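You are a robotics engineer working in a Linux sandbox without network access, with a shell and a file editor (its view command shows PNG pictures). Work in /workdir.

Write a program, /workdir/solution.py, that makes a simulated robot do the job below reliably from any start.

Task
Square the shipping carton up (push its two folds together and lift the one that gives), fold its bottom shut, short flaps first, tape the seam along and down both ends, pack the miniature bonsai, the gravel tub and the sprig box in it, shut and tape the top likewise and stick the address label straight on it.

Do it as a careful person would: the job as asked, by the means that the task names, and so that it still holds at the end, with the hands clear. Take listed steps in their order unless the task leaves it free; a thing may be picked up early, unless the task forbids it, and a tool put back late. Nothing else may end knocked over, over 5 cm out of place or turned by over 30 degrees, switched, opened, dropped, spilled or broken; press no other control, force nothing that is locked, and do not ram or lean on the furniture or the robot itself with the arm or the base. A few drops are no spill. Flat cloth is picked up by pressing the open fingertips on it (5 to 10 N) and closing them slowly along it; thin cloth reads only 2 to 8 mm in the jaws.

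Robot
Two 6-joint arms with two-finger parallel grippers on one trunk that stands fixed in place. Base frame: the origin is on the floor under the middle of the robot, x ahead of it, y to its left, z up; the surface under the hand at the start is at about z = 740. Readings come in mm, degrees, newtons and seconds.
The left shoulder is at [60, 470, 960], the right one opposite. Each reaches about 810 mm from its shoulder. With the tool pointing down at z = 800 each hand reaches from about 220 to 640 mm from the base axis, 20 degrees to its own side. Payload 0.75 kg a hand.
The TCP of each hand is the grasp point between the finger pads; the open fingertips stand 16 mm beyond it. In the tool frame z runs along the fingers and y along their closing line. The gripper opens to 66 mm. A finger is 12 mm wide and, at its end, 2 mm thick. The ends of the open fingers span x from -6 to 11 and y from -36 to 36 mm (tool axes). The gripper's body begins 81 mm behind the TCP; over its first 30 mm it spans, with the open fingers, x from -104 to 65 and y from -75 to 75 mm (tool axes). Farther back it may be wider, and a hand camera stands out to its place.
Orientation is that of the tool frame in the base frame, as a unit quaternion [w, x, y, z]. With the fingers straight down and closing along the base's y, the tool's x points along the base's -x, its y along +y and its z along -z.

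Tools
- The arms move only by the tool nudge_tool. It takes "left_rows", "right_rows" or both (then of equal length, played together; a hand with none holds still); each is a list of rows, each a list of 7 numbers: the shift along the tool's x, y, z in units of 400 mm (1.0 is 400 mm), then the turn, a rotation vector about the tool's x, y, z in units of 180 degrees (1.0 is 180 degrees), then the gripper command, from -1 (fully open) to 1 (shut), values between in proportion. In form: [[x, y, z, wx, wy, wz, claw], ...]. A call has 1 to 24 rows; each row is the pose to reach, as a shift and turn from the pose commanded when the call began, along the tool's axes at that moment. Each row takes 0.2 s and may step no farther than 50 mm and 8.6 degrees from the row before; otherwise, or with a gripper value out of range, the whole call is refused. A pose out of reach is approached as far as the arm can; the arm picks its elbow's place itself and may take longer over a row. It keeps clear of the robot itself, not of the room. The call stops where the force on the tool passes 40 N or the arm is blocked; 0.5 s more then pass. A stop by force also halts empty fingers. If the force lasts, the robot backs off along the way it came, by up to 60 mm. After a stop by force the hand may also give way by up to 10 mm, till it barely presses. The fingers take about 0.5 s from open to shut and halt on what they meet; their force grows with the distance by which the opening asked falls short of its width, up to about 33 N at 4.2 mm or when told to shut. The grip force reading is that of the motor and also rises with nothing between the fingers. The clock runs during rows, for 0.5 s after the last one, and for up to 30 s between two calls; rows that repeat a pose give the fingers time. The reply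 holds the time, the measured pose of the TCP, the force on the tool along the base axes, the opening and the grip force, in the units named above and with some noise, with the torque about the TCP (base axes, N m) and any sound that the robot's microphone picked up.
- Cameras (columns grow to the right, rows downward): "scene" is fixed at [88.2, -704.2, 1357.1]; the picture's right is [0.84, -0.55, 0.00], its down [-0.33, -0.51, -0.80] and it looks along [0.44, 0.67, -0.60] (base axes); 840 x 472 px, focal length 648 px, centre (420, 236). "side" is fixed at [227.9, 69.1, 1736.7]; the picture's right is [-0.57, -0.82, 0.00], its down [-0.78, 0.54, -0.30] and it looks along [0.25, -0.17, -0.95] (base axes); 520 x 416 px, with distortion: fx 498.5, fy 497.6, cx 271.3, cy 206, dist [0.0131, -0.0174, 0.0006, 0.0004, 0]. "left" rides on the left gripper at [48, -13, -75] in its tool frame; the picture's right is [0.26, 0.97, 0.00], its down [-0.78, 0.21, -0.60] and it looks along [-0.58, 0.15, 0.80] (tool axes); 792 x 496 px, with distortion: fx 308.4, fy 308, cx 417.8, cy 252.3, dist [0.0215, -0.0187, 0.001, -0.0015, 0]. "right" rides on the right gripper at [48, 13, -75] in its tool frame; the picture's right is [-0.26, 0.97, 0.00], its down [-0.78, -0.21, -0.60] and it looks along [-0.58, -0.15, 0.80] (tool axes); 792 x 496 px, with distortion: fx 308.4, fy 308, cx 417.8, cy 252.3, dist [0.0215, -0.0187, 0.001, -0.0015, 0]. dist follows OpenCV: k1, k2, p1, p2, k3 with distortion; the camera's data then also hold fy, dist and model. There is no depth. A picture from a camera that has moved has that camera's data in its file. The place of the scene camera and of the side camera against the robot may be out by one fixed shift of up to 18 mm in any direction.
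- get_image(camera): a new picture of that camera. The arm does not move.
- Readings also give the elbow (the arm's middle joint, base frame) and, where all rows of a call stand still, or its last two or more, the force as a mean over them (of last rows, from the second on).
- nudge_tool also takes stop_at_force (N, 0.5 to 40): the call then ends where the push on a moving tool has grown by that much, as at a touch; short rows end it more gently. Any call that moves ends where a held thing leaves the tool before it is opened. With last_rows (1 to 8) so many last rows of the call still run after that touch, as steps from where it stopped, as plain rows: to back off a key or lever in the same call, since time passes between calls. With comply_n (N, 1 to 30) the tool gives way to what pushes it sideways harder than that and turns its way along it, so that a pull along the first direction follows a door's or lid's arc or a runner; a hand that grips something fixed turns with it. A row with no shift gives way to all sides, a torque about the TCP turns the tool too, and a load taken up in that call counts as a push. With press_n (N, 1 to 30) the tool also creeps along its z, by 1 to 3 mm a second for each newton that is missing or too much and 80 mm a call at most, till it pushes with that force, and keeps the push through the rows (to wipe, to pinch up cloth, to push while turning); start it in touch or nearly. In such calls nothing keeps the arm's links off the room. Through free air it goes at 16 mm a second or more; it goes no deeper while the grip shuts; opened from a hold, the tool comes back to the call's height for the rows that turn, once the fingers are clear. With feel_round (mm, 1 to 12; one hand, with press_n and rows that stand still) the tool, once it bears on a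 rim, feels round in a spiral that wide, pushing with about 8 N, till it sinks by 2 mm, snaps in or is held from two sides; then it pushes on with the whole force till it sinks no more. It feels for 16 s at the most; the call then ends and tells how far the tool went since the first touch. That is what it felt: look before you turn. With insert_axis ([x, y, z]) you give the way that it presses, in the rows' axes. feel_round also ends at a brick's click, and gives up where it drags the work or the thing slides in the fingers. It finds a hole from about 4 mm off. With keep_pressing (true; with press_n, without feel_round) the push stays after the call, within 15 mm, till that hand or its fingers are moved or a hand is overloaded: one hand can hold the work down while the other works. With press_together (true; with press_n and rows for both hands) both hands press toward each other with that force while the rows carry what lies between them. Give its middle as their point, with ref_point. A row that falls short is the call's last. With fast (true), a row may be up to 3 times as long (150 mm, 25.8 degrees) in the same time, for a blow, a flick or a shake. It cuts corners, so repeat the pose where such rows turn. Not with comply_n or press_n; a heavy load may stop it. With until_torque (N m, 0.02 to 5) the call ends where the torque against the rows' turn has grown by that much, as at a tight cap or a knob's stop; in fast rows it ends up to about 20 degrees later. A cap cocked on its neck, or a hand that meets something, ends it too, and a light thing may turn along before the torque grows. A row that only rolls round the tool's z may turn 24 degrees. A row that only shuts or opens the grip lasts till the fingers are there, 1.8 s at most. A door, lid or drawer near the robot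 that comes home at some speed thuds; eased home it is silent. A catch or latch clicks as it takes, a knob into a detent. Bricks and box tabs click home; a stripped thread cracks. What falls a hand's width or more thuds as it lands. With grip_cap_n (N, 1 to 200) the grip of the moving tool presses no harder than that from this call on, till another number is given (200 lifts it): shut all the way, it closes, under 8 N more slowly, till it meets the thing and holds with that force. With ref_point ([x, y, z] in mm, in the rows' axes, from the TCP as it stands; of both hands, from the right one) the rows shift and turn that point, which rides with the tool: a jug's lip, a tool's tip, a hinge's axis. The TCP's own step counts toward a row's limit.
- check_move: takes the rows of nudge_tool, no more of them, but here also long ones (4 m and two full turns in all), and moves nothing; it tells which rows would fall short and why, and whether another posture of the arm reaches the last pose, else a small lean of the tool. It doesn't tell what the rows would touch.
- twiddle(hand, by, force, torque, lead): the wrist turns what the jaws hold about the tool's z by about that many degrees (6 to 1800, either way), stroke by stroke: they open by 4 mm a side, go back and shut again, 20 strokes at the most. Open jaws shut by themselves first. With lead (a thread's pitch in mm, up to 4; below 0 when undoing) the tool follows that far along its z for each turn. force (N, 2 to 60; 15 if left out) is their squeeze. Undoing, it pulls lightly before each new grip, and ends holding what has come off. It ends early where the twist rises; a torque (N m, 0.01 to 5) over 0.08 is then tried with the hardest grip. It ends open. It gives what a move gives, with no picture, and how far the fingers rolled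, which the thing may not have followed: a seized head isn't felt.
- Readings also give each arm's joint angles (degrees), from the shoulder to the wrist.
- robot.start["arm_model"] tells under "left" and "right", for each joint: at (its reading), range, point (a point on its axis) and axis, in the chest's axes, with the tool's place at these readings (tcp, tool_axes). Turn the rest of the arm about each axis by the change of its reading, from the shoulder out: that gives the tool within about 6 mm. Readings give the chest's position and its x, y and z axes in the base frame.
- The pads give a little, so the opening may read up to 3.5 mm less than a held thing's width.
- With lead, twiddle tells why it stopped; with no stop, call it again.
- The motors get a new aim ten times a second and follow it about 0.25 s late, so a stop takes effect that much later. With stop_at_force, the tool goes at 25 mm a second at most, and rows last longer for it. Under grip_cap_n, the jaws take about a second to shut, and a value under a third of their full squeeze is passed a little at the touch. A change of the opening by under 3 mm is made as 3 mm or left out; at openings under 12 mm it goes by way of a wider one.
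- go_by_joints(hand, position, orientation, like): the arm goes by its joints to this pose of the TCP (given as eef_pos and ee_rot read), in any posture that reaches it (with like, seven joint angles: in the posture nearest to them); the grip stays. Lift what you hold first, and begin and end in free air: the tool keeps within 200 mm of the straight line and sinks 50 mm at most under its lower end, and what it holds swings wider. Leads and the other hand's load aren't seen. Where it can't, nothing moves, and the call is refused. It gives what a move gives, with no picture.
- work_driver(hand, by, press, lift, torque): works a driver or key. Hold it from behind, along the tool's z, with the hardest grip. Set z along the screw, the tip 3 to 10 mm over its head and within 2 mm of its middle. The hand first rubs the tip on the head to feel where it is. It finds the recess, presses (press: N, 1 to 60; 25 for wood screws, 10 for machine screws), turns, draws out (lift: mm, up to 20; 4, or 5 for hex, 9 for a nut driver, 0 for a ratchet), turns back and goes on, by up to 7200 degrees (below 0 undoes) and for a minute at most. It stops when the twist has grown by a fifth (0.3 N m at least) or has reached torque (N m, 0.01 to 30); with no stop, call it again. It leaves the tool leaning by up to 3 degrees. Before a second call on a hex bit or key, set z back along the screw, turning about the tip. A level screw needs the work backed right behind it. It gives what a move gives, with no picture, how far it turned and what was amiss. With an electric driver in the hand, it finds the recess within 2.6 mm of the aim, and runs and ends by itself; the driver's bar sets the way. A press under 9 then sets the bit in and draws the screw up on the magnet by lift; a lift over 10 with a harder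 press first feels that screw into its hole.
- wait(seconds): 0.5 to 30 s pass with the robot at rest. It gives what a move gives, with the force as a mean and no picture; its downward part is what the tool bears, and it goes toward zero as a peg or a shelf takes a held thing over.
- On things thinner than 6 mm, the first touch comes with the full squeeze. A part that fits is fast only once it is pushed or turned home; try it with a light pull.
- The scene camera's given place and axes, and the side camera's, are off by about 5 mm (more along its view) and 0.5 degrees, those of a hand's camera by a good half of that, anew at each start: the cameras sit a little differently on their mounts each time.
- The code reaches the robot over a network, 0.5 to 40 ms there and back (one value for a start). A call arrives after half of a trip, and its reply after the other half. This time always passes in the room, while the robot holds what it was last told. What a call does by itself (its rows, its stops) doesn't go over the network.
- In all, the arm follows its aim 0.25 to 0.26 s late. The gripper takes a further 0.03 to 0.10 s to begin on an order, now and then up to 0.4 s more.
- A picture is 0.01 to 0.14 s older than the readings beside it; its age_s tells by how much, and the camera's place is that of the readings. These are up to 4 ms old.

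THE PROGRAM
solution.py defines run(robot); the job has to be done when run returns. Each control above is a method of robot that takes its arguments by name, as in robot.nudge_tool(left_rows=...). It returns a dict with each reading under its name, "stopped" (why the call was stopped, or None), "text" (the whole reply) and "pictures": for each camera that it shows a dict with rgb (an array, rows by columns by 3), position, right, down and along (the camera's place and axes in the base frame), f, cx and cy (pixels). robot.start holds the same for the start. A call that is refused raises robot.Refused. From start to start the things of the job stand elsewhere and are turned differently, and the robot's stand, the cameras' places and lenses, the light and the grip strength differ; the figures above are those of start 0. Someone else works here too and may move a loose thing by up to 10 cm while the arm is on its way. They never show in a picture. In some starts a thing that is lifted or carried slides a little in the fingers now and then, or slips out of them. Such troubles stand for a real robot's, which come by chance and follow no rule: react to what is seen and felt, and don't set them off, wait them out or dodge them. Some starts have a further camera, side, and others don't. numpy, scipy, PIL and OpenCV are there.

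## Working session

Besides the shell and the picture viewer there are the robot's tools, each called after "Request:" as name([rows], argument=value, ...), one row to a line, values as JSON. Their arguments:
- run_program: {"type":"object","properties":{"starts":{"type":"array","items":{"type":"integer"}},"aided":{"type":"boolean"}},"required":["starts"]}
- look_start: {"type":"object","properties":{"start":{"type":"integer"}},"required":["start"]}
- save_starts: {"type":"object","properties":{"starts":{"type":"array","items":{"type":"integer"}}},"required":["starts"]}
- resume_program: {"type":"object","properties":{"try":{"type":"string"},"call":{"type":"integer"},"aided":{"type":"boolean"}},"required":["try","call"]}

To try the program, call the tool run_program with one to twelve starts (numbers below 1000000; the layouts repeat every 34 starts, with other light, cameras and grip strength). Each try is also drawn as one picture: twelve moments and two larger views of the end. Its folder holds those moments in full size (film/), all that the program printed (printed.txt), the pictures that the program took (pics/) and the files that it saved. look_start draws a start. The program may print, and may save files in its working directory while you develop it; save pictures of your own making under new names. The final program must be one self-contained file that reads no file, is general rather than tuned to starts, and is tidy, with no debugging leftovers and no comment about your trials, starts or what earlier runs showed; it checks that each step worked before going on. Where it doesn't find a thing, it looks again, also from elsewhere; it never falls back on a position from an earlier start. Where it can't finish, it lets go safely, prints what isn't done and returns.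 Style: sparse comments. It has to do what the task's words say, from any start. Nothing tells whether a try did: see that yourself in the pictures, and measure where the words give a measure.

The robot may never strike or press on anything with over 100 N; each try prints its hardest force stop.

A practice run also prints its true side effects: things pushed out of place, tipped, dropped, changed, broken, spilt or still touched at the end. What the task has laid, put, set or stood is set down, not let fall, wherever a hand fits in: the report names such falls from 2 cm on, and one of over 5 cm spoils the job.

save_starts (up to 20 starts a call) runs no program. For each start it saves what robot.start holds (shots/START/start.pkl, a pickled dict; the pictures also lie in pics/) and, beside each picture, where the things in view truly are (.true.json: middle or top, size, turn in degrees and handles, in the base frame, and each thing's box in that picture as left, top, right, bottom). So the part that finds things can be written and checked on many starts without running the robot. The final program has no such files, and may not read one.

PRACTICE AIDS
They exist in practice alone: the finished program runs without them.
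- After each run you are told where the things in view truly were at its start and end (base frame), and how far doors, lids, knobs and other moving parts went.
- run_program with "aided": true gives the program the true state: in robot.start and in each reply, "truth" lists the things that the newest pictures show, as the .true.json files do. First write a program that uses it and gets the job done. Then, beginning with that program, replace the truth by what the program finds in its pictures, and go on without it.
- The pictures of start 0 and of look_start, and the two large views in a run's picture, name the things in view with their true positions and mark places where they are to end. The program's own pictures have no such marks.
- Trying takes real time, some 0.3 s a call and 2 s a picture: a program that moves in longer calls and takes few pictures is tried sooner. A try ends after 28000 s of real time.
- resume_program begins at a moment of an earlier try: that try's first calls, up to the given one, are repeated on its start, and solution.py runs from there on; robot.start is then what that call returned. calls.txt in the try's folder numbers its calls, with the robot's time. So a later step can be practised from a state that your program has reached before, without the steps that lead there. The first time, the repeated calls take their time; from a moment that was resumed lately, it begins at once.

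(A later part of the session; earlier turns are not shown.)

Request:
run_program(starts=[1,2,3,4,5,7], aided=true)

```text
start 1: the program ran to its end; ended at 574 s after 461 calls; force stops 0; side effects: post carton back bottom is still touched; post carton front bottom is still touched; post gun is still touched; picture: runs/090_start1/film.png
truly, at the start (base frame, mm): shipping carton middle [423.0, -92.0, 742.0], turned -95.0 degrees; miniature bonsai middle [360.0, 124.0, 783.0], turned -84.0 degrees; shipping carton inside top [374.0, -88.0, 818.0], turned -95.0 degrees; gravel tub middle [374.0, 203.0, 771.0], turned 100.0 degrees; sprig box middle [256.0, 223.0, 757.0], turned -92.0 degrees; address label middle [505.0, 170.0, 815.0], turned -90.0 degrees; shipping carton left bottom flap middle [337.0, -49.0, 748.0], turned to 0.0 degrees (shut 90.0, open 0.0); shipping carton front bottom flap middle [330.0, -84.0, 742.0], turned to 0.0 degrees (shut 90.0, open 0.0); shipping carton left wall middle [426.0, -57.0, 748.0], turned to 2.0 degrees (shut 90.0, open 0.0); shipping carton back bottom flap middle [316.0, -233.0, 751.0], turned to 0.0 degrees (shut 90.0, open 0.0); shipping carton back wall middle [410.0, -241.0, 751.0], turned to 178.0 degrees (shut 90.0, open 0.0); shipping carton right bottom flap middle [317.0, -268.0, 744.0], turned to -0.0 degrees (shut 90.0, open 0.0); shipping carton left top flap middle [516.0, -65.0, 748.0], turned to 0.0 degrees (shut 90.0, open 0.0); shipping carton front top flap middle [516.0, -100.0, 742.0], turned to 0.0 degrees (shut 90.0, open 0.0); shipping carton right wall middle [407.0, -277.0, 744.0], turned to 2.0 degrees (shut 90.0, open 0.0); shipping carton back top flap middle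 [503.0, -250.0, 751.0], turned to 0.0 degrees (shut 90.0, open 0.0)
truly, at the end (base frame, mm): shipping carton middle [306.0, -206.0, 871.0], turned -50.0 degrees; miniature bonsai middle [481.0, 329.0, 783.0], turned -54.0 degrees; shipping carton inside top [365.0, -157.0, 921.0], turned -50.0 degrees; gravel tub middle [371.0, 308.0, 771.0], turned 113.0 degrees; sprig box middle [258.0, 308.0, 757.0], turned -78.0 degrees; address label middle [509.0, 156.0, 815.0], turned -90.0 degrees; shipping carton left bottom flap middle [319.0, -104.0, 923.0], turned to 90.0 degrees (shut 90.0, open 0.0); red tape gun middle [513.0, -324.0, 1040.0], turned 121.0 degrees; shipping carton front bottom flap middle [336.0, -182.0, 927.0], turned to 90.3 degrees (shut 90.0, open 0.0); shipping carton back bottom flap middle [399.0, -138.0, 927.0], turned to 90.3 degrees (shut 90.0, open 0.0); shipping carton left wall middle [296.0, -74.0, 871.0], turned to 87.4 degrees (shut 90.0, open 0.0); shipping carton back wall middle [429.0, -114.0, 871.0], turned to 92.6 degrees (shut 90.0, open 0.0); shipping carton right bottom flap middle [416.0, -216.0, 923.0], turned to 90.0 degrees (shut 90.0, open 0.0); shipping carton left top flap middle [296.0, -74.0, 782.0], turned to 0.0 degrees (shut 90.0, open 0.0); shipping carton right wall middle [439.0, -246.0, 871.0], turned to 87.4 degrees (shut 90.0, open 0.0); shipping carton back top flap middle [428.0, -114.0, 778.0], turned to 1.6 degrees (shut 90.0, open 0.0)
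truly, parts that move: shipping carton left bottom flap turns from 90 (shut) to 0 (open) degrees: 0 at the start, 0 to 140.9 on the way, 90 at the end; shipping carton front bottom flap turns from 90 (shut) to 0 (open) degrees: 0 at the start, -4.9 to 90.3 on the way, 90.3 at the end; shipping carton left wall turns from 90 (shut) to 0 (open) degrees: 2 at the start, 2 to 135 on the way, 87.4 at the end; shipping carton back bottom flap turns from 90 (shut) to 0 (open) degrees: 0 at the start, -6.1 to 90.3 on the way, 90.3 at the end; shipping carton back wall turns from 90 (shut) to 0 (open) degrees: 178 at the start, 45 to 178 on the way, 92.6 at the end; shipping carton right bottom flap turns from 90 (shut) to 0 (open) degrees: -0 at the start, -0.5 to 141 on the way, 90 at the end; shipping carton left top flap turns from 90 (shut) to 0 (open) degrees: 0 at the start, 0 to 0 on the way, 0 at the end; shipping carton front top flap turns from 90 (shut) to 0 (open) degrees: 0 at the start, 0 to 3.2 on the way, 1.6 at the end

start 2: the program ran to its end; ended at 140 s after 95 calls; force stops 0; side effects: post tree is still touched; picture: runs/090_start2/film.png
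truly, at the start (base frame, mm): shipping carton middle [450.0, -105.0, 742.0], turned -90.0 degrees; miniature bonsai middle [560.0, 51.0, 783.0], turned 41.0 degrees; shipping carton inside top [400.0, -105.0, 818.0], turned -90.0 degrees; gravel tub middle [445.0, 232.0, 771.0], turned -13.0 degrees; sprig box middle [323.0, 105.0, 757.0], turned -154.0 degrees; address label middle [555.0, 170.0, 815.0], turned -90.0 degrees; shipping carton left bottom flap middle [360.0, -70.0, 748.0], turned to 0.0 degrees (shut 90.0, open 0.0); shipping carton front bottom flap middle [356.0, -105.0, 742.0], turned to 0.0 degrees (shut 90.0, open 0.0); shipping carton left wall middle [450.0, -70.0, 748.0], turned to 2.0 degrees (shut 90.0, open 0.0); shipping carton back bottom flap middle [356.0, -255.0, 751.0], turned to 0.0 degrees (shut 90.0, open 0.0); shipping carton back wall middle [450.0, -255.0, 751.0], turned to 178.0 degrees (shut 90.0, open 0.0); shipping carton right bottom flap middle [360.0, -290.0, 744.0], turned to -0.0 degrees (shut 90.0, open 0.0); shipping carton left top flap middle [540.0, -70.0, 748.0], turned to 0.0 degrees (shut 90.0, open 0.0); shipping carton front top flap middle [544.0, -105.0, 742.0], turned to 0.0 degrees (shut 90.0, open 0.0); shipping carton right wall middle [450.0, -290.0, 744.0], turned to 2.0 degrees (shut 90.0, open 0.0); label feeder middle [581.0, 170.0, 777.0], turned -90.0 degrees
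truly, at the end (base frame, mm): shipping carton middle [450.0, -105.0, 742.0], turned -90.0 degrees; miniature bonsai middle [502.0, 63.0, 783.0], turned 58.0 degrees; shipping carton inside top [400.0, -105.0, 818.0], turned -90.0 degrees; gravel tub middle [446.0, 312.0, 771.0], turned -4.0 degrees; sprig box middle [323.0, 309.0, 757.0], turned -131.0 degrees; address label middle [555.0, 170.0, 815.0], turned -90.0 degrees; label feeder middle [581.0, 170.0, 777.0], turned -90.0 degrees; shipping carton left top flap middle [540.0, -70.0, 748.0], turned to 0.0 degrees (shut 90.0, open 0.0); shipping carton left wall middle [450.0, -70.0, 748.0], turned to 2.0 degrees (shut 90.0, open 0.0); shipping carton front top flap middle [544.0, -105.0, 742.0], turned to 0.0 degrees (shut 90.0, open 0.0); shipping carton left bottom flap middle [360.0, -70.0, 748.0], turned to 0.0 degrees (shut 90.0, open 0.0); shipping carton front bottom flap middle [356.0, -105.0, 742.0], turned to 0.0 degrees (shut 90.0, open 0.0); shipping carton back top flap middle [544.0, -255.0, 751.0], turned to 0.0 degrees (shut 90.0, open 0.0); shipping carton back wall middle [450.0, -255.0, 751.0], turned to 178.0 degrees (shut 90.0, open 0.0); shipping carton back bottom flap middle [356.0, -255.0, 751.0], turned to 0.0 degrees (shut 90.0, open 0.0); shipping carton right top flap middle [540.0, -290.0, 744.0], turned to -0.0 degrees (shut 90.0, open 0.0)
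truly, parts that move: shipping carton left bottom flap turns from 90 (shut) to 0 (open) degrees: 0 at the start, 0 to 0 on the way, 0 at the end; shipping carton front bottom flap turns from 90 (shut) to 0 (open) degrees: 0 at the start, 0 to 0 on the way, 0 at the end; shipping carton left wall turns from 90 (shut) to 0 (open) degrees: 2 at the start, 2 to 2 on the way, 2 at the end; shipping carton back bottom flap turns from 90 (shut) to 0 (open) degrees: 0 at the start, 0 to 0 on the way, 0 at the end; shipping carton back wall turns from 90 (shut) to 0 (open) degrees: 178 at the start, 178 to 178 on the way, 178 at the end; shipping carton right bottom flap turns from 90 (shut) to 0 (open) degrees: -0 at the start, -0 to -0 on the way, -0 at the end; shipping carton left top flap turns from 90 (shut) to 0 (open) degrees: 0 at the start, 0 to 0 on the way, 0 at the end; shipping carton front top flap turns from 90 (shut) to 0 (open) degrees: 0 at the start, 0 to 0 on the way, 0 at the end

start 3: the program ran to its end; ended at 576 s after 455 calls; force stops 0; side effects: post carton back bottom is still touched; post carton front bottom is still touched; post gun is still touched; picture: runs/090_start3/film.png
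truly, at the start (base frame, mm): shipping carton middle [404.0, -180.0, 742.0], turned -64.0 degrees; miniature bonsai middle [388.0, 240.0, 783.0], turned -116.0 degrees; shipping carton inside top [359.0, -202.0, 818.0], turned -64.0 degrees; gravel tub middle [504.0, 5.0, 771.0], turned 164.0 degrees; sprig box middle [349.0, 26.0, 757.0], turned -28.0 degrees; address label middle [603.0, 113.0, 815.0], turned -83.0 degrees; shipping carton left bottom flap middle [307.0, -188.0, 748.0], turned to 0.0 degrees (shut 90.0, open 0.0); shipping carton left wall middle [388.0, -149.0, 748.0], turned to 2.0 degrees (shut 90.0, open 0.0); shipping carton front bottom flap middle [319.0, -222.0, 742.0], turned to 0.0 degrees (shut 90.0, open 0.0); shipping carton left top flap middle [469.0, -109.0, 748.0], turned to 0.0 degrees (shut 90.0, open 0.0); shipping carton front top flap middle [488.0, -139.0, 742.0], turned to 0.0 degrees (shut 90.0, open 0.0); label feeder middle [629.0, 116.0, 777.0], turned -83.0 degrees; shipping carton back bottom flap middle [385.0, -356.0, 751.0], turned to 0.0 degrees (shut 90.0, open 0.0); shipping carton back wall middle [469.0, -315.0, 751.0], turned to 178.0 degrees (shut 90.0, open 0.0); shipping carton right bottom flap middle [404.0, -386.0, 744.0], turned to -0.0 degrees (shut 90.0, open 0.0); shipping carton right wall middle [485.0, -347.0, 744.0], turned to 2.0 degrees (shut 90.0, open 0.0)
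truly, at the end (base frame, mm): shipping carton middle [310.0, -210.0, 871.0], turned -49.0 degrees; miniature bonsai middle [387.0, 304.0, 783.0], turned -108.0 degrees; shipping carton inside top [368.0, -160.0, 921.0], turned -49.0 degrees; gravel tub middle [508.0, 435.0, 760.0], turned -166.0 degrees; sprig box middle [497.0, 302.0, 757.0], turned 8.0 degrees; address label middle [603.0, 113.0, 815.0], turned -83.0 degrees; shipping carton left bottom flap middle [321.0, -108.0, 923.0], turned to 90.0 degrees (shut 90.0, open 0.0); shipping carton back bottom flap middle [402.0, -139.0, 927.0], turned to 90.3 degrees (shut 90.0, open 0.0); shipping carton front bottom flap middle [339.0, -185.0, 927.0], turned to 90.3 degrees (shut 90.0, open 0.0); red tape gun middle [535.0, -344.0, 1173.0], turned 129.0 degrees; shipping carton left wall middle [297.0, -78.0, 871.0], turned to 87.4 degrees (shut 90.0, open 0.0); shipping carton back wall middle [430.0, -114.0, 871.0], turned to 92.6 degrees (shut 90.0, open 0.0); shipping carton right bottom flap middle [420.0, -217.0, 923.0], turned to 90.0 degrees (shut 90.0, open 0.0); shipping carton left top flap middle [297.0, -78.0, 782.0], turned to 0.0 degrees (shut 90.0, open 0.0); shipping carton right wall middle [444.0, -246.0, 871.0], turned to 87.4 degrees (shut 90.0, open 0.0); shipping carton back top flap middle [429.0, -115.0, 778.0], turned to 1.9 degrees (shut 90.0, open 0.0)
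truly, parts that move: shipping carton left bottom flap turns from 90 (shut) to 0 (open) degrees: 0 at the start, 0 to 141.4 on the way, 90 at the end; shipping carton left wall turns from 90 (shut) to 0 (open) degrees: 2 at the start, 2 to 135 on the way, 87.4 at the end; shipping carton front bottom flap turns from 90 (shut) to 0 (open) degrees: 0 at the start, -5.4 to 90.3 on the way, 90.3 at the end; shipping carton left top flap turns from 90 (shut) to 0 (open) degrees: 0 at the start, 0 to 0 on the way, 0 at the end; shipping carton front top flap turns from 90 (shut) to 0 (open) degrees: 0 at the start, -0.5 to 2.5 on the way, 2.1 at the end; shipping carton back bottom flap turns from 90 (shut) to 0 (open) degrees: 0 at the start, -7.2 to 90.3 on the way, 90.3 at the end; shipping carton back wall turns from 90 (shut) to 0 (open) degrees: 178 at the start, 45 to 178 on the way, 92.6 at the end; shipping carton right bottom flap turns from 90 (shut) to 0 (open) degrees: -0 at the start, -0 to 141.5 on the way, 90 at the end

start 4: the program ran to its end; ended at 515 s after 401 calls; force stops 1, the hardest at 41 N; side effects: post carton back bottom is still touched; post carton front bottom is still touched; picture: runs/090_start4/film.png
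truly, at the start (base frame, mm): shipping carton middle [409.0, -143.0, 742.0], turned -81.0 degrees; miniature bonsai middle [468.0, 251.0, 783.0], turned 105.0 degrees; shipping carton inside top [360.0, -150.0, 818.0], turned -81.0 degrees; gravel tub middle [618.0, 220.0, 771.0], turned 66.0 degrees; sprig box middle [481.0, 154.0, 757.0], turned -13.0 degrees; address label middle [660.0, 109.0, 815.0], turned -91.0 degrees; shipping carton left bottom flap middle [315.0, -121.0, 748.0], turned to 0.0 degrees (shut 90.0, open 0.0); shipping carton left wall middle [404.0, -108.0, 748.0], turned to 2.0 degrees (shut 90.0, open 0.0); shipping carton front bottom flap middle [316.0, -157.0, 742.0], turned to 0.0 degrees (shut 90.0, open 0.0); shipping carton left top flap middle [493.0, -94.0, 748.0], turned to 0.0 degrees (shut 90.0, open 0.0); shipping carton front top flap middle [502.0, -129.0, 742.0], turned to 0.0 degrees (shut 90.0, open 0.0); shipping carton back bottom flap middle [339.0, -305.0, 751.0], turned to 0.0 degrees (shut 90.0, open 0.0); shipping carton back wall middle [432.0, -291.0, 751.0], turned to 178.0 degrees (shut 90.0, open 0.0); shipping carton right bottom flap middle [348.0, -339.0, 744.0], turned to -0.0 degrees (shut 90.0, open 0.0); shipping carton right wall middle [437.0, -326.0, 744.0], turned to 2.0 degrees (shut 90.0, open 0.0); shipping carton back top flap middle [524.0, -277.0, 751.0], turned to 0.0 degrees (shut 90.0, open 0.0)
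truly, at the end (base frame, mm): shipping carton middle [381.0, -187.0, 871.0], turned -42.0 degrees; miniature bonsai middle [462.0, 312.0, 783.0], turned 112.0 degrees; shipping carton inside top [432.0, -129.0, 921.0], turned -42.0 degrees; gravel tub middle [542.0, 403.0, 771.0], turned 82.0 degrees; sprig box middle [431.0, 421.0, 757.0], turned 17.0 degrees; address label middle [660.0, 109.0, 815.0], turned -91.0 degrees; shipping carton left bottom flap middle [377.0, -79.0, 923.0], turned to 89.6 degrees (shut 90.0, open 0.0); shipping carton front bottom flap middle [406.0, -158.0, 928.0], turned to 88.6 degrees (shut 90.0, open 0.0); shipping carton back bottom flap middle [457.0, -99.0, 928.0], turned to 88.7 degrees (shut 90.0, open 0.0); shipping carton left wall middle [348.0, -54.0, 871.0], turned to 90.6 degrees (shut 90.0, open 0.0); shipping carton back wall middle [482.0, -71.0, 871.0], turned to 89.4 degrees (shut 90.0, open 0.0); shipping carton right bottom flap middle [486.0, -178.0, 923.0], turned to 89.6 degrees (shut 90.0, open 0.0); shipping carton left top flap middle [348.0, -54.0, 781.0], turned to 0.0 degrees (shut 90.0, open 0.0); shipping carton right wall middle [515.0, -203.0, 871.0], turned to 90.6 degrees (shut 90.0, open 0.0); shipping carton front top flap middle [383.0, -184.0, 778.0], turned to 5.0 degrees (shut 90.0, open 0.0); shipping carton back top flap middle [482.0, -71.0, 778.0], turned to 1.0 degrees (shut 90.0, open 0.0)
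truly, parts that move: shipping carton left bottom flap turns from 90 (shut) to 0 (open) degrees: 0 at the start, 0 to 140.9 on the way, 89.6 at the end; shipping carton left wall turns from 90 (shut) to 0 (open) degrees: 2 at the start, 2 to 134 on the way, 90.6 at the end; shipping carton front bottom flap turns from 90 (shut) to 0 (open) degrees: 0 at the start, -4 to 90.4 on the way, 88.6 at the end; shipping carton left top flap turns from 90 (shut) to 0 (open) degrees: 0 at the start, 0 to 0 on the way, 0 at the end; shipping carton front top flap turns from 90 (shut) to 0 (open) degrees: 0 at the start, -0.8 to 6.7 on the way, 5 at the end; shipping carton back bottom flap turns from 90 (shut) to 0 (open) degrees: 0 at the start, -5.1 to 90.4 on the way, 88.7 at the end; shipping carton back wall turns from 90 (shut) to 0 (open) degrees: 178 at the start, 46 to 178 on the way, 89.4 at the end; shipping carton right bottom flap turns from 90 (shut) to 0 (open) degrees: -0 at the start, -2.5 to 141.1 on the way, 89.6 at the end

start 5: the program ran to its end; ended at 1294 s after 1140 calls; force stops 0; side effects: none; picture: runs/090_start5/film.png
truly, at the start (base frame, mm): shipping carton middle [497.0, -161.0, 742.0], turned -99.0 degrees; miniature bonsai middle [454.0, 189.0, 783.0], turned 51.0 degrees; shipping carton inside top [448.0, -153.0, 818.0], turned -99.0 degrees; gravel tub middle [326.0, 96.0, 771.0], turned 68.0 degrees; sprig box middle [446.0, 62.0, 757.0], turned 128.0 degrees; address label middle [578.0, 71.0, 815.0], turned -73.0 degrees; label feeder middle [603.0, 79.0, 777.0], turned -73.0 degrees; shipping carton left bottom flap middle [414.0, -112.0, 748.0], turned to 0.0 degrees (shut 90.0, open 0.0); shipping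 carton front bottom flap middle [404.0, -146.0, 742.0], turned to 0.0 degrees (shut 90.0, open 0.0); shipping carton back bottom flap middle [381.0, -294.0, 751.0], turned to 0.0 degrees (shut 90.0, open 0.0); shipping carton left wall middle [503.0, -127.0, 748.0], turned to 2.0 degrees (shut 90.0, open 0.0); shipping carton right bottom flap middle [379.0, -330.0, 744.0], turned to -0.0 degrees (shut 90.0, open 0.0); shipping carton back wall middle [473.0, -309.0, 751.0], turned to 178.0 degrees (shut 90.0, open 0.0); shipping carton right wall middle [468.0, -344.0, 744.0], turned to 2.0 degrees (shut 90.0, open 0.0); shipping carton left top flap middle [591.0, -141.0, 748.0], turned to 0.0 degrees (shut 90.0, open 0.0)
truly, at the end (base frame, mm): shipping carton middle [467.0, -104.0, 797.0], turned -45.0 degrees; miniature bonsai middle [421.0, -165.0, 786.0], turned -152.0 degrees; gravel tub middle [473.0, -212.0, 778.0], turned -94.0 degrees; sprig box middle [366.0, -115.0, 765.0], turned 134.0 degrees; address label middle [397.0, -175.0, 855.0], turned -135.0 degrees; shipping carton back top flap middle [387.0, -187.0, 853.0], turned to 90.2 degrees (shut 90.0, open 0.0); shipping carton right top flap middle [466.0, -211.0, 849.0], turned to 89.9 degrees (shut 90.0, open 0.0); shipping carton back wall middle [360.0, -214.0, 797.0], turned to 90.6 degrees (shut 90.0, open 0.0); red tape gun middle [451.0, -513.0, 769.0], turned -2.0 degrees; shipping carton right wall middle [493.0, -237.0, 797.0], turned to 89.4 degrees (shut 90.0, open 0.0); shipping carton front top flap middle [440.0, -131.0, 853.0], turned to 90.2 degrees (shut 90.0, open 0.0); shipping carton left top flap middle [361.0, -107.0, 849.0], turned to 89.9 degrees (shut 90.0, open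 0.0); shipping carton back bottom flap middle [387.0, -187.0, 742.0], turned to 90.0 degrees (shut 90.0, open 0.0); shipping carton left wall middle [334.0, -80.0, 797.0], turned to 89.4 degrees (shut 90.0, open 0.0); shipping carton front bottom flap middle [440.0, -131.0, 742.0], turned to 90.0 degrees (shut 90.0, open 0.0); shipping carton left bottom flap middle [361.0, -107.0, 745.0], turned to 89.7 degrees (shut 90.0, open 0.0)
truly, parts that move: shipping carton left bottom flap turns from 90 (shut) to 0 (open) degrees: 0 at the start, -0.1 to 141.1 on the way, 89.7 at the end; shipping carton front bottom flap turns from 90 (shut) to 0 (open) degrees: 0 at the start, -2.5 to 90.3 on the way, 90 at the end; shipping carton back bottom flap turns from 90 (shut) to 0 (open) degrees: 0 at the start, -7 to 90.3 on the way, 90 at the end; shipping carton left wall turns from 90 (shut) to 0 (open) degrees: 2 at the start, 2 to 135 on the way, 89.4 at the end; shipping carton right bottom flap turns from 90 (shut) to 0 (open) degrees: -0 at the start, -0.1 to 140.8 on the way, 89.7 at the end; shipping carton back wall turns from 90 (shut) to 0 (open) degrees: 178 at the start, 45 to 178 on the way, 90.6 at the end; shipping carton right wall turns from 90 (shut) to 0 (open) degrees: 2 at the start, 2 to 135 on the way, 89.4 at the end; shipping carton left top flap turns from 90 (shut) to 0 (open) degrees: 0 at the start, 0 to 141.1 on the way, 89.9 at the end

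start 7: the program ran to its end; ended at 573 s after 483 calls; force stops 0; side effects: post carton back bottom is still touched; post gun is still touched; picture: runs/090_start7/film.png
truly, at the start (base frame, mm): shipping carton middle [450.0, -55.0, 742.0], turned -90.0 degrees; miniature bonsai middle [456.0, 315.0, 783.0], turned -162.0 degrees; shipping carton inside top [400.0, -55.0, 818.0], turned -90.0 degrees; gravel tub middle [312.0, 283.0, 771.0], turned 174.0 degrees; sprig box middle [315.0, 152.0, 757.0], turned -12.0 degrees; address label middle [555.0, 220.0, 815.0], turned -90.0 degrees; shipping carton front bottom flap middle [356.0, -55.0, 742.0], turned to 0.0 degrees (shut 90.0, open 0.0); shipping carton left bottom flap middle [360.0, -20.0, 748.0], turned to 0.0 degrees (shut 90.0, open 0.0); shipping carton back bottom flap middle [356.0, -205.0, 751.0], turned to 0.0 degrees (shut 90.0, open 0.0); shipping carton left wall middle [450.0, -20.0, 748.0], turned to 2.0 degrees (shut 90.0, open 0.0); shipping carton back wall middle [450.0, -205.0, 751.0], turned to 178.0 degrees (shut 90.0, open 0.0); label feeder middle [581.0, 220.0, 777.0], turned -90.0 degrees; shipping carton left top flap middle [540.0, -20.0, 748.0], turned to 0.0 degrees (shut 90.0, open 0.0); shipping carton front top flap middle [544.0, -55.0, 742.0], turned to 0.0 degrees (shut 90.0, open 0.0); shipping carton back top flap middle [544.0, -205.0, 751.0], turned to 0.0 degrees (shut 90.0, open 0.0); red tape gun middle [464.0, -456.0, 769.0], turned 10.0 degrees
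truly, at the end (base frame, mm): shipping carton middle [354.0, -225.0, 872.0], turned -39.0 degrees; miniature bonsai middle [456.0, 315.0, 783.0], turned -162.0 degrees; shipping carton inside top [403.0, -165.0, 921.0], turned -39.0 degrees; gravel tub middle [311.0, 305.0, 771.0], turned 177.0 degrees; sprig box middle [324.0, 416.0, 757.0], turned 27.0 degrees; address label middle [555.0, 220.0, 815.0], turned -90.0 degrees; red tape gun middle [273.0, -23.0, 1140.0], turned -55.0 degrees; shipping carton left bottom flap middle [347.0, -121.0, 923.0], turned to 90.0 degrees (shut 90.0, open 0.0); shipping carton back bottom flap middle [431.0, -138.0, 927.0], turned to 90.3 degrees (shut 90.0, open 0.0); shipping carton left wall middle [318.0, -96.0, 871.0], turned to 88.1 degrees (shut 90.0, open 0.0); shipping carton back wall middle [455.0, -108.0, 872.0], turned to 91.9 degrees (shut 90.0, open 0.0); shipping carton front bottom flap middle [378.0, -195.0, 927.0], turned to 90.2 degrees (shut 90.0, open 0.0); shipping carton left top flap middle [318.0, -96.0, 782.0], turned to 0.0 degrees (shut 90.0, open 0.0); shipping carton back top flap middle [456.0, -107.0, 778.0], turned to -2.1 degrees (shut 90.0, open 0.0); shipping carton front top flap middle [355.0, -224.0, 778.0], turned to 1.5 degrees (shut 90.0, open 0.0); label feeder middle [581.0, 220.0, 777.0], turned -90.0 degrees
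truly, parts that move: shipping carton front bottom flap turns from 90 (shut) to 0 (open) degrees: 0 at the start, -2.5 to 90.3 on the way, 90.2 at the end; shipping carton left bottom flap turns from 90 (shut) to 0 (open) degrees: 0 at the start, 0 to 141.2 on the way, 90 at the end; shipping carton back bottom flap turns from 90 (shut) to 0 (open) degrees: 0 at the start, -5.8 to 90.3 on the way, 90.3 at the end; shipping carton left wall turns from 90 (shut) to 0 (open) degrees: 2 at the start, 2 to 134.2 on the way, 88.1 at the end; shipping carton back wall turns from 90 (shut) to 0 (open) degrees: 178 at the start, 45.8 to 178 on the way, 91.9 at the end; shipping carton left top flap turns from 90 (shut) to 0 (open) degrees: 0 at the start, 0 to 0 on the way, 0 at the end; shipping carton front top flap turns from 90 (shut) to 0 (open) degrees: 0 at the start, -0.4 to 3.1 on the way, 1.5 at the end; shipping carton back top flap turns from 90 (shut) to 0 (open) degrees: 0 at the start, -2.2 to 2.4 on the way, -2.1 at the end
```

```bash
cd /workdir && for s in 1 2 3 4 7; do echo "# $s"; tail -n 9 runs/090_start$s/out.txt | cut -c1-190; done
```

```text
# 1
422 hold 3.4 3.9 l:-1.1,-0.8,4.5
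427 track 3 <369,-156,-50.3 s87.7 90,90,89,91> 94 1 |T 368,-160 y-51 t90 kb90 kt2 fb90 lb90 lw87 rb90
429 142,12,141,0,0 rol 147,-49,108 grip -35,-13.5,-1.2,64,-2.7,-2.4 66 trim 0,0,0 rips 0 
435 142,12,141,0,0 rol 141,-29,10.2 grip -38,-13.2,1.1,73,2.3,-1.9 41 trim 0,0,0 rips 0 
441 126,12,141,-8,0 rol 127,14.6,23 grip -35,-13.9,-0.3,69,-1.4,-3.4 52 trim 0,0.7,0 rips 1 
449 126,44,131,-8,0 rol 126,-42,33 grip -38,-15,4.4,82,2.6,-8.1 49 trim 0,2.4,-1.2 rips 1 
tape:1190 lay_tape:1053 tape_seam:1035 land:1023 look:1009
Trouble: the tape gun does not sit in the hand
end 461 None
# 2
69 parked gravel tub 450,310,9.1 20
72 take sprig box 328,106,26 |T 323,105,757 y-154 t0 0,0,24,0
76 opening 49
82 parked sprig box 330,310,49 20
86 take bonsai 565,51,0 |T 560,51,783 y41 t0 40,-48,28,0
93 opening 52
make_room:720 play:204
Trouble: stopped in row 6 (right hand): the held thing left the tool; the commanded pose is now the measured one
end 95 140.3
# 3
445 hold 39 2.5 l:3.5,-1.4,1
447 hold 30 3.3 l:0.1,-3.7,3.5
448 hold 18.9 3.6 l:-1.4,-6.2,1.3
449 hold 6.7 3.6 l:1.2,-3.6,-0.1
450 hold 1.4 5.3 l:1.4,-3.6,7.6
455 track 3 <371,-157,-48.7 s88.1 90,90,92,92> 70 1.2 |T 370,-162 y-49 t90 kb90 kt2 fb90 lb90 lw87 rb90
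tape:1188 hold_shut:855 track:581
Trouble: the carton does not look as it should
end 455 None
# 4
395 hold 6.2 4.7 l:1.4,2.2,-11.2
396 hold 5.9 7.5 l:-1.4,-1.9,12.5
397 hold 5.9 10.4 l:-1.6,-2.3,13.2
398 hold 5.9 13.3 l:-2,-3.1,13.2
399 hold 6 16.3 l:-2.1,-3,13.1
400 hold 6.1 19.2 l:-2.2,-3.2,13.2
tape:1188 hold_shut:851 play:204
Trouble: stopped in row 2 (left hand): the force on the tool passed its limit at 41 N (the readings are from after the stop); the commanded pose is now the measured one
end 401 515.4
# 7
454 -126,44,33,2,0 rol -134,-0.2,39 grip -38,-17.4,-5.7,35,2,4.8 61 trim 0,4.8,8 rips 14 
456 -126,44,33,4,0 rol -126,-2.4,43 grip -38,-17.6,-5.4,35,2.3,5.5 65 trim 0,6,8 rips 14 
458 -126,44,33,6,0 rol -121,0.1,46 grip -40,-19,-3,35,1.6,5.4 69 trim 0,6.7,8 rips 15 
463 -126,32,32,8,0 rol -117,-1.7,31 grip -42,-19.7,-1.9,36,2.2,6.1 63 trim 0,8,6.5 rips 16 
469 -126,12,32,8,0 rol -115,6.9,10.8 grip -43,-21,-0.5,34,0.8,6.6 62 trim 0,8,6.3 rips 17 
477 -126,12,56,7,0 rol -121,-10.2,13.7 grip -42,-19.5,-1,35,2.3,7.1 71 trim 0,8,7.7 rips 17 snap
tape:1190 lay_tape:1054 shift:206 move:205 play:182 commands:158
Trouble: the right hand cannot reach [ 257.    8. 1200.]
end 483 573.2
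```

View /workdir/runs/090_start5/film.png

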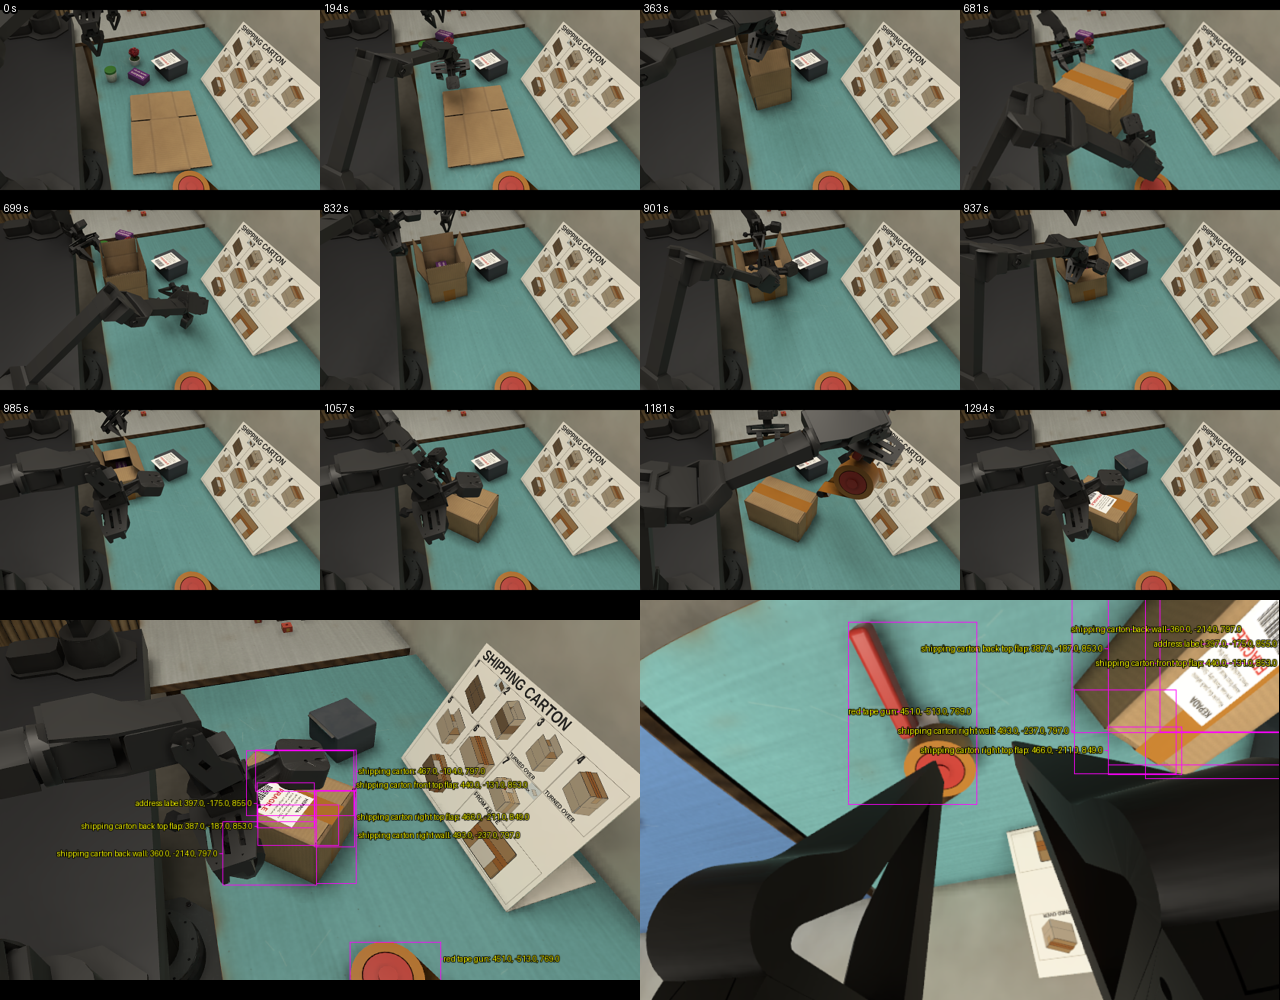

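```bash
cd /workdir && for s in 1 3 7; do echo "# $s"; sed -n '/== 8/,$p' runs/090_start$s/out.txt | grep -v " hold " | cut -c1-150; done
```

```text
# 1
== 8 tape #338
348 track 3 <376,-164,-49.5 s89.1 88,88,39,40> 97 0.6 |T 375,-166 y-50 t90 kb39 kt2 fb40 lb86 lw90 rb86
367 track 3 <374,-163,-50.5 s87.4 90,90,93,91> 95 0.6 |T 372,-166 y-51 t90 kb90 kt2 fb90 ft1 lb90 lw88 rb90
372 gun 417,-505,10.7 50,0 |T 414,-506,769 y10 t0
376 opening 22
380 142,12,141,0,0 rol 150,-5.3,88 grip -42,-16.7,-0.2,48,1.9,0.3 68 trim 0,0,0 rips 0 
384 142,12,141,0,0 rol 155,46,14.7 grip -34,-17.9,-4.8,33,-7.1,-0.9 72 trim 0,0,0 rips 0 
390 126,12,141,-8,0 rol 120,-33,15.7 grip -34,-17.6,-5.2,43,-5.1,-3.7 40 trim 0,1.6,0 rips 0 
398 126,44,131,-8,0 rol 115,-18.4,36 grip -33,-14.8,-8.2,47,-0.9,-8.8 37 trim 0,4.3,-2.5 rips 0 
406 track 3 <371,-161,-50.5 s87.5 90,90,91,93> 85 0.9 |T 370,-164 y-51 t90 kb53 kt2 fb53 lb89 lw87 rb89
406 laid False
411 track 3 <371,-160,-51.1 s88.1 90,90,90,95> 96 1 |T 370,-164 y-51 t90 kb53 kt2 fb53 ft1 lb89 lw87 rb89
427 track 3 <369,-156,-50.3 s87.7 90,90,89,91> 94 1 |T 368,-160 y-51 t90 kb90 kt2 fb90 lb90 lw87 rb90
429 142,12,141,0,0 rol 147,-49,108 grip -35,-13.5,-1.2,64,-2.7,-2.4 66 trim 0,0,0 rips 0 
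435 142,12,141,0,0 rol 141,-29,10.2 grip -38,-13.2,1.1,73,2.3,-1.9 41 trim 0,0,0 rips 0 
441 126,12,141,-8,0 rol 127,14.6,23 grip -35,-13.9,-0.3,69,-1.4,-3.4 52 trim 0,0.7,0 rips 1 
449 126,44,131,-8,0 rol 126,-42,33 grip -38,-15,4.4,82,2.6,-8.1 49 trim 0,2.4,-1.2 rips 1 
tape:1190 lay_tape:1053 tape_seam:1035 land:1023 look:1009
Trouble: the tape gun does not sit in the hand
end 461 None
# 3
== 8 tape #359
370 track 3 <379,-165,-50.1 s89.2 88,87,40,39> 85 0.7 |T 381,-168 y-50 t90 kb37 kt2 fb40 lb87 lw89 rb86
390 track 3 <379,-160,-49.1 s88.0 90,90,90,92> 69 0.7 |T 382,-162 y-51 t90 kb90 kt2 fb26 ft2 lb90 lw89 rb90
394 gun 470,-572,-12.6 50,12 |T 468,-578,769 y-12 t0
400 opening 22
404 142,12,141,0,0 rol 152,2.9,85 grip -43,-17.5,0.6,47,1.9,-0.6 65 trim 0,0,0 rips 0 
410 142,12,141,0,0 rol 139,-2.3,12.9 grip -44,-16.4,0.8,47,1.3,-0.1 65 trim 0,0,0 rips 0 
416 126,12,141,-8,0 rol 126,0.3,9.2 grip -46,-15.3,2.8,46,-0.2,-4.7 67 trim 0,3.4,2 rips 0 
424 126,44,131,-8,0 rol 126,6,42 grip -46,-15.7,3.2,45,-1.8,-6.6 69 trim 0,6.4,2 rips 0 
432 track 3 <376,-157,-48.5 s87.9 90,90,94,94> 71 1 |T 378,-160 y-49 t90 kb53 fb31 ft2 lb88 lw88 rb89
432 laid False
437 track 3 <377,-159,-50.0 s89.0 90,90,90,91> 68 1.3 |T 378,-160 y-49 t90 kb53 fb31 ft2 lb88 lw88 rb89
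455 track 3 <371,-157,-48.7 s88.1 90,90,92,92> 70 1.2 |T 370,-162 y-49 t90 kb90 kt2 fb90 lb90 lw87 rb90
tape:1188 hold_shut:855 track:581
Trouble: the carton does not look as it should
end 455 None
# 7
== 8 tape #299
310 track 3 <389,-163,-49.5 s88.1 88,87,40,40> 87 0.8 |T 385,-169 y-50 t90 kb39 kt2 fb40 lb88 lw89 rb88
331 track 3 <386,-161,-50.9 s87.8 90,90,91,92> 91 0.7 |T 381,-168 y-52 t90 kb90 kt2 fb90 ft2 lb90 lw88 rb90
335 gun 472,-449,9.9 50,6 |T 464,-456,769 y10 t0
341 opening 22
345 142,12,141,0,0 rol 152,10.9,85 grip -43,-15.5,-1.7,43,2,-0.7 73 trim 0,0,0 rips 0 
349 142,12,141,0,0 rol 141,-2.1,13.3 grip -42,-14.3,3,46,0,-1 61 trim 0,0,0 rips 0 
355 126,12,141,-8,0 rol 122,7.4,21 grip -42,-17.2,2.6,43,-2.9,-1.6 62 trim 0,1,0.2 rips 1 
363 126,44,131,-8,0 rol 124,16,42 grip -41,-16.6,-0.6,38,-5.1,-4.4 62 trim 0,4.5,1.6 rips 3 
375 99,78,124,0,0 rol 113,13.4,70 grip -40,-15.8,-2.6,33,-7,-4.9 69 trim -0.1,-1.3,2.1 rips 3 
378 99,69,124,0,-2 rol 98,-25,70 grip -42,-16.1,0.1,41,-1.2,-1.6 65 trim -0.4,-1,0 rips 3 
380 99,69,124,0,-4 rol 97,-1,65 grip -45,-16,-1.1,40,1.8,-0.3 58 trim -0.1,-1,0 rips 4 
384 88,69,121,0,-8 rol 89,2.4,65 grip -44,-16.4,-1.2,39,2.2,2.2 69 trim -0.4,-0.4,0 rips 4 
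413 -10,69,91,0,-8 rol -26,2.6,66 grip -43,-17.9,1.3,39,1.9,4 82 trim 4.3,5.2,0 rips 11 
427 -70,69,67,0,-8 rol -68,-0.2,66 grip -40,-16.9,-2.5,37,1.4,-0.1 93 trim -4.3,2.3,0 rips 13 
433 -91,69,58,0,-8 rol -93,1.3,66 grip -36,-16.3,-5.9,36,1,-1.9 95 trim -4.1,2,0 rips 14 
451 -134,44,33,0,0 rol -138,1.1,35 grip -37,-17.1,-6.4,35,1.7,2.9 60 trim 3.5,3.9,8 rips 14 
454 -126,44,33,2,0 rol -134,-0.2,39 grip -38,-17.4,-5.7,35,2,4.8 61 trim 0,4.8,8 rips 14 
456 -126,44,33,4,0 rol -126,-2.4,43 grip -38,-17.6,-5.4,35,2.3,5.5 65 trim 0,6,8 rips 14 
458 -126,44,33,6,0 rol -121,0.1,46 grip -40,-19,-3,35,1.6,5.4 69 trim 0,6.7,8 rips 15 
463 -126,32,32,8,0 rol -117,-1.7,31 grip -42,-19.7,-1.9,36,2.2,6.1 63 trim 0,8,6.5 rips 16 
469 -126,12,32,8,0 rol -115,6.9,10.8 grip -43,-21,-0.5,34,0.8,6.6 62 trim 0,8,6.3 rips 17 
477 -126,12,56,7,0 rol -121,-10.2,13.7 grip -42,-19.5,-1,35,2.3,7.1 71 trim 0,8,7.7 rips 17 snap
tape:1190 lay_tape:1054 shift:206 move:205 play:182 commands:158
Trouble: the right hand cannot reach [ 257.    8. 1200.]
end 483 573.2
```

```bash
cd /workdir && echo "# 5"; sed -n '/== 8/,/== 9/p;/== 15/,/== 16/p' runs/090_start5/out.txt | grep -v " hold " | cut -c1-150; ls runs/090_start1
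```

```text
# 5
== 8 tape #365
375 track 3 <392,-162,-49.0 s89.7 87,93,39,41> 96 0.6 |T 386,-161 y-49 t90 kb40 kt1 fb40 lb86 lt1 lw90 rb86
394 track 3 <381,-165,-50.6 s87.5 90,90,93,91> 92 0.8 |T 376,-162 y-51 t90 kb90 fb90 ft7 lb90 lt1 lw88 rb90
399 gun 451,-513,-0.9 50,6 |T 443,-512,769 y-1 t0
403 opening 22
407 142,12,141,0,0 rol 151,12.3,87 grip -42,-16.4,-1,43,1.4,0.1 55 trim 0,0,0 rips 0 
410 142,12,141,0,0 rol 142,-4.4,10.5 grip -42,-15.9,-0.8,44,2,-0.3 63 trim 0,0,0 rips 0 
416 126,12,141,-8,0 rol 124,-3.5,24 grip -38,-15.1,-4.1,43,1.6,-0.9 65 trim 0,4,2.3 rips 1 
424 126,44,131,-8,0 rol 120,-1.9,47 grip -36,-13.9,-7.2,43,2,-1.3 49 trim 0,5.2,0.7 rips 2 
436 99,78,124,0,0 rol 118,20,67 grip -40,-17.1,-1,40,-2.5,-1.3 60 trim -4.8,1.3,2.3 rips 2 
439 99,69,124,0,-2 rol 94,-8.5,67 grip -44,-16.6,0.2,42,0.6,-0.1 72 trim -1.2,0.7,0 rips 3 
443 88,69,121,0,-8 rol 91,-2.5,65 grip -43,-17.2,-0.3,43,1.6,2.4 69 trim -0.4,1.1,0 rips 3 
470 -10,69,91,0,-8 rol -23,3.7,66 grip -43,-18.8,2.3,42,0.4,3.8 65 trim 0.8,4.4,0 rips 10 
484 -70,69,67,0,-8 rol -77,-8.4,69 grip -36,-17.5,-3.1,43,1.2,2.7 68 trim -8,1.5,0 rips 12 
490 -91,69,58,0,-8 rol -83,-4.7,66 grip -38,-16.8,-3.4,44,1.3,-0.5 80 trim -7.8,2.5,0 rips 12 
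508 -134,44,33,0,0 rol -134,0.5,47 grip -38,-17.4,-4,44,1.4,2.5 67 trim -0.2,3.6,5.9 rips 14 
511 -126,44,33,2,0 rol -132,-1.3,38 grip -39,-17.9,-3,43,1.5,4 74 trim 0,5.1,8 rips 15 
516 -126,32,32,8,0 rol -127,-1,29 grip -40,-19,-1.9,44,1.2,8.5 71 trim 0,6.9,8 rips 16 
522 -126,12,32,8,0 rol -126,-0.2,13 grip -39,-18.9,-2.2,44,1,9 70 trim 0,8,4.1 rips 16 
530 -126,12,56,7,0 rol -123,-7.2,15 grip -40,-19.2,-1,44,0.8,8.8 70 trim 0,8,7.2 rips 17 snap
542 track 3 <396,-162,-45.0 s88.3 90,90,87,88> 94 0.8 |T 390,-160 y-45 t90 kb90 fb90 lb90 lt1 lw88 rb90
542 laid True
== 9 gun back #542
== 15 tape #861
871 track 3 <420,-166,-44.6 s90.6B 86,86,40,39> 93 0.6 |T 416,-164 y-45 t90 kt40 ft38 lt86 lw90 rt86
892 track 3 <421,-165,-45.3 s90.7B 90,90,93,90> 94 0.6 |T 415,-163 y-45 t90 kt90 ft90 lt90 lw90 rt90
897 gun 456,-517,-1.3 50,6 |T 448,-515,769 y-2 t0
903 opening 23
907 142,12,141,0,0 rol 153,24,91 grip -39,-17.1,-1.6,40,-4.2,0.7 45 trim 0,0,0 rips 0 
910 142,12,141,0,0 rol 143,-23,17.8 grip -37,-15.8,-4.6,45,1.8,2.6 72 trim 0,0,0 rips 0 
916 126,12,141,-8,0 rol 124,-1.8,14.7 grip -39,-15.6,-4.4,46,1.9,-1.2 62 trim 0,2.3,-0.1 rips 1 
924 126,44,131,-8,0 rol 123,-1.6,38 grip -39,-15.2,-3.7,46,2.6,-4.3 48 trim 0,5.7,1.6 rips 2 
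936 99,78,124,0,0 rol 98,5.1,78 grip -39,-15.6,-4.7,45,1.5,0.6 71 trim 0.6,1.5,1.6 rips 2 
939 99,69,124,0,-2 rol 98,2.6,76 grip -39,-16.2,-4.4,45,1.7,3 62 trim 0.8,-0.2,0 rips 3 
943 88,69,121,0,-8 rol 87,4.3,72 grip -40,-17.1,-2.9,44,1.7,7.3 68 trim -0.8,-2.9,0 rips 4 
972 -10,69,91,0,-8 rol -17.2,2.2,68 grip -41,-18.6,-0.4,44,1.5,6.9 61 trim -0.4,4,0 rips 9 
986 -70,69,67,0,-8 rol -65,2,67 grip -39,-17.4,-3.3,43,1,1.2 82 trim -5.9,5.1,0 rips 12 
992 -91,69,58,0,-8 rol -92,1.3,66 grip -38,-16.9,-4,42,1,0.4 78 trim -6.9,2.6,0 rips 13 
1010 -134,44,33,0,0 rol -128,0,49 grip -40,-18.8,-1.8,43,0.4,1.4 75 trim 1.2,6,5.4 rips 14 
1013 -126,44,33,2,0 rol -127,-1.2,43 grip -40,-19.1,-1.5,42,0.4,2.6 70 trim 0,7.1,6.1 rips 14 
1015 -126,44,33,4,0 rol -127,-1.1,42 grip -41,-19.2,-1.8,42,0.7,4 71 trim 0,7.8,6.6 rips 15 
1020 -126,32,32,8,0 rol -126,4.2,32 grip -41,-20,-2,40,2.5,7.3 68 trim 0,8,5 rips 16 
1026 -126,12,32,8,0 rol -126,-0.4,11.6 grip -41,-19.7,-1.6,40,2.4,7.1 62 trim 0,8,2.3 rips 17 
1034 -126,12,56,7,0 rol -127,-3,15.5 grip -42,-20,0.2,40,1.7,6.6 77 trim 0,8,3.2 rips 17 snap
1046 track 3 <420,-162,-44.6 s90.9B 90,90,88,87> 99 0.7 |T 414,-160 y-45 t90 kt90 ft90 lt90 lw89 rt90
1046 laid True
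== 16 gun back #1046
calls.txt
film
film.png
log.pkl
out.txt
pics
printed.txt
solution.py
state.pkl
```

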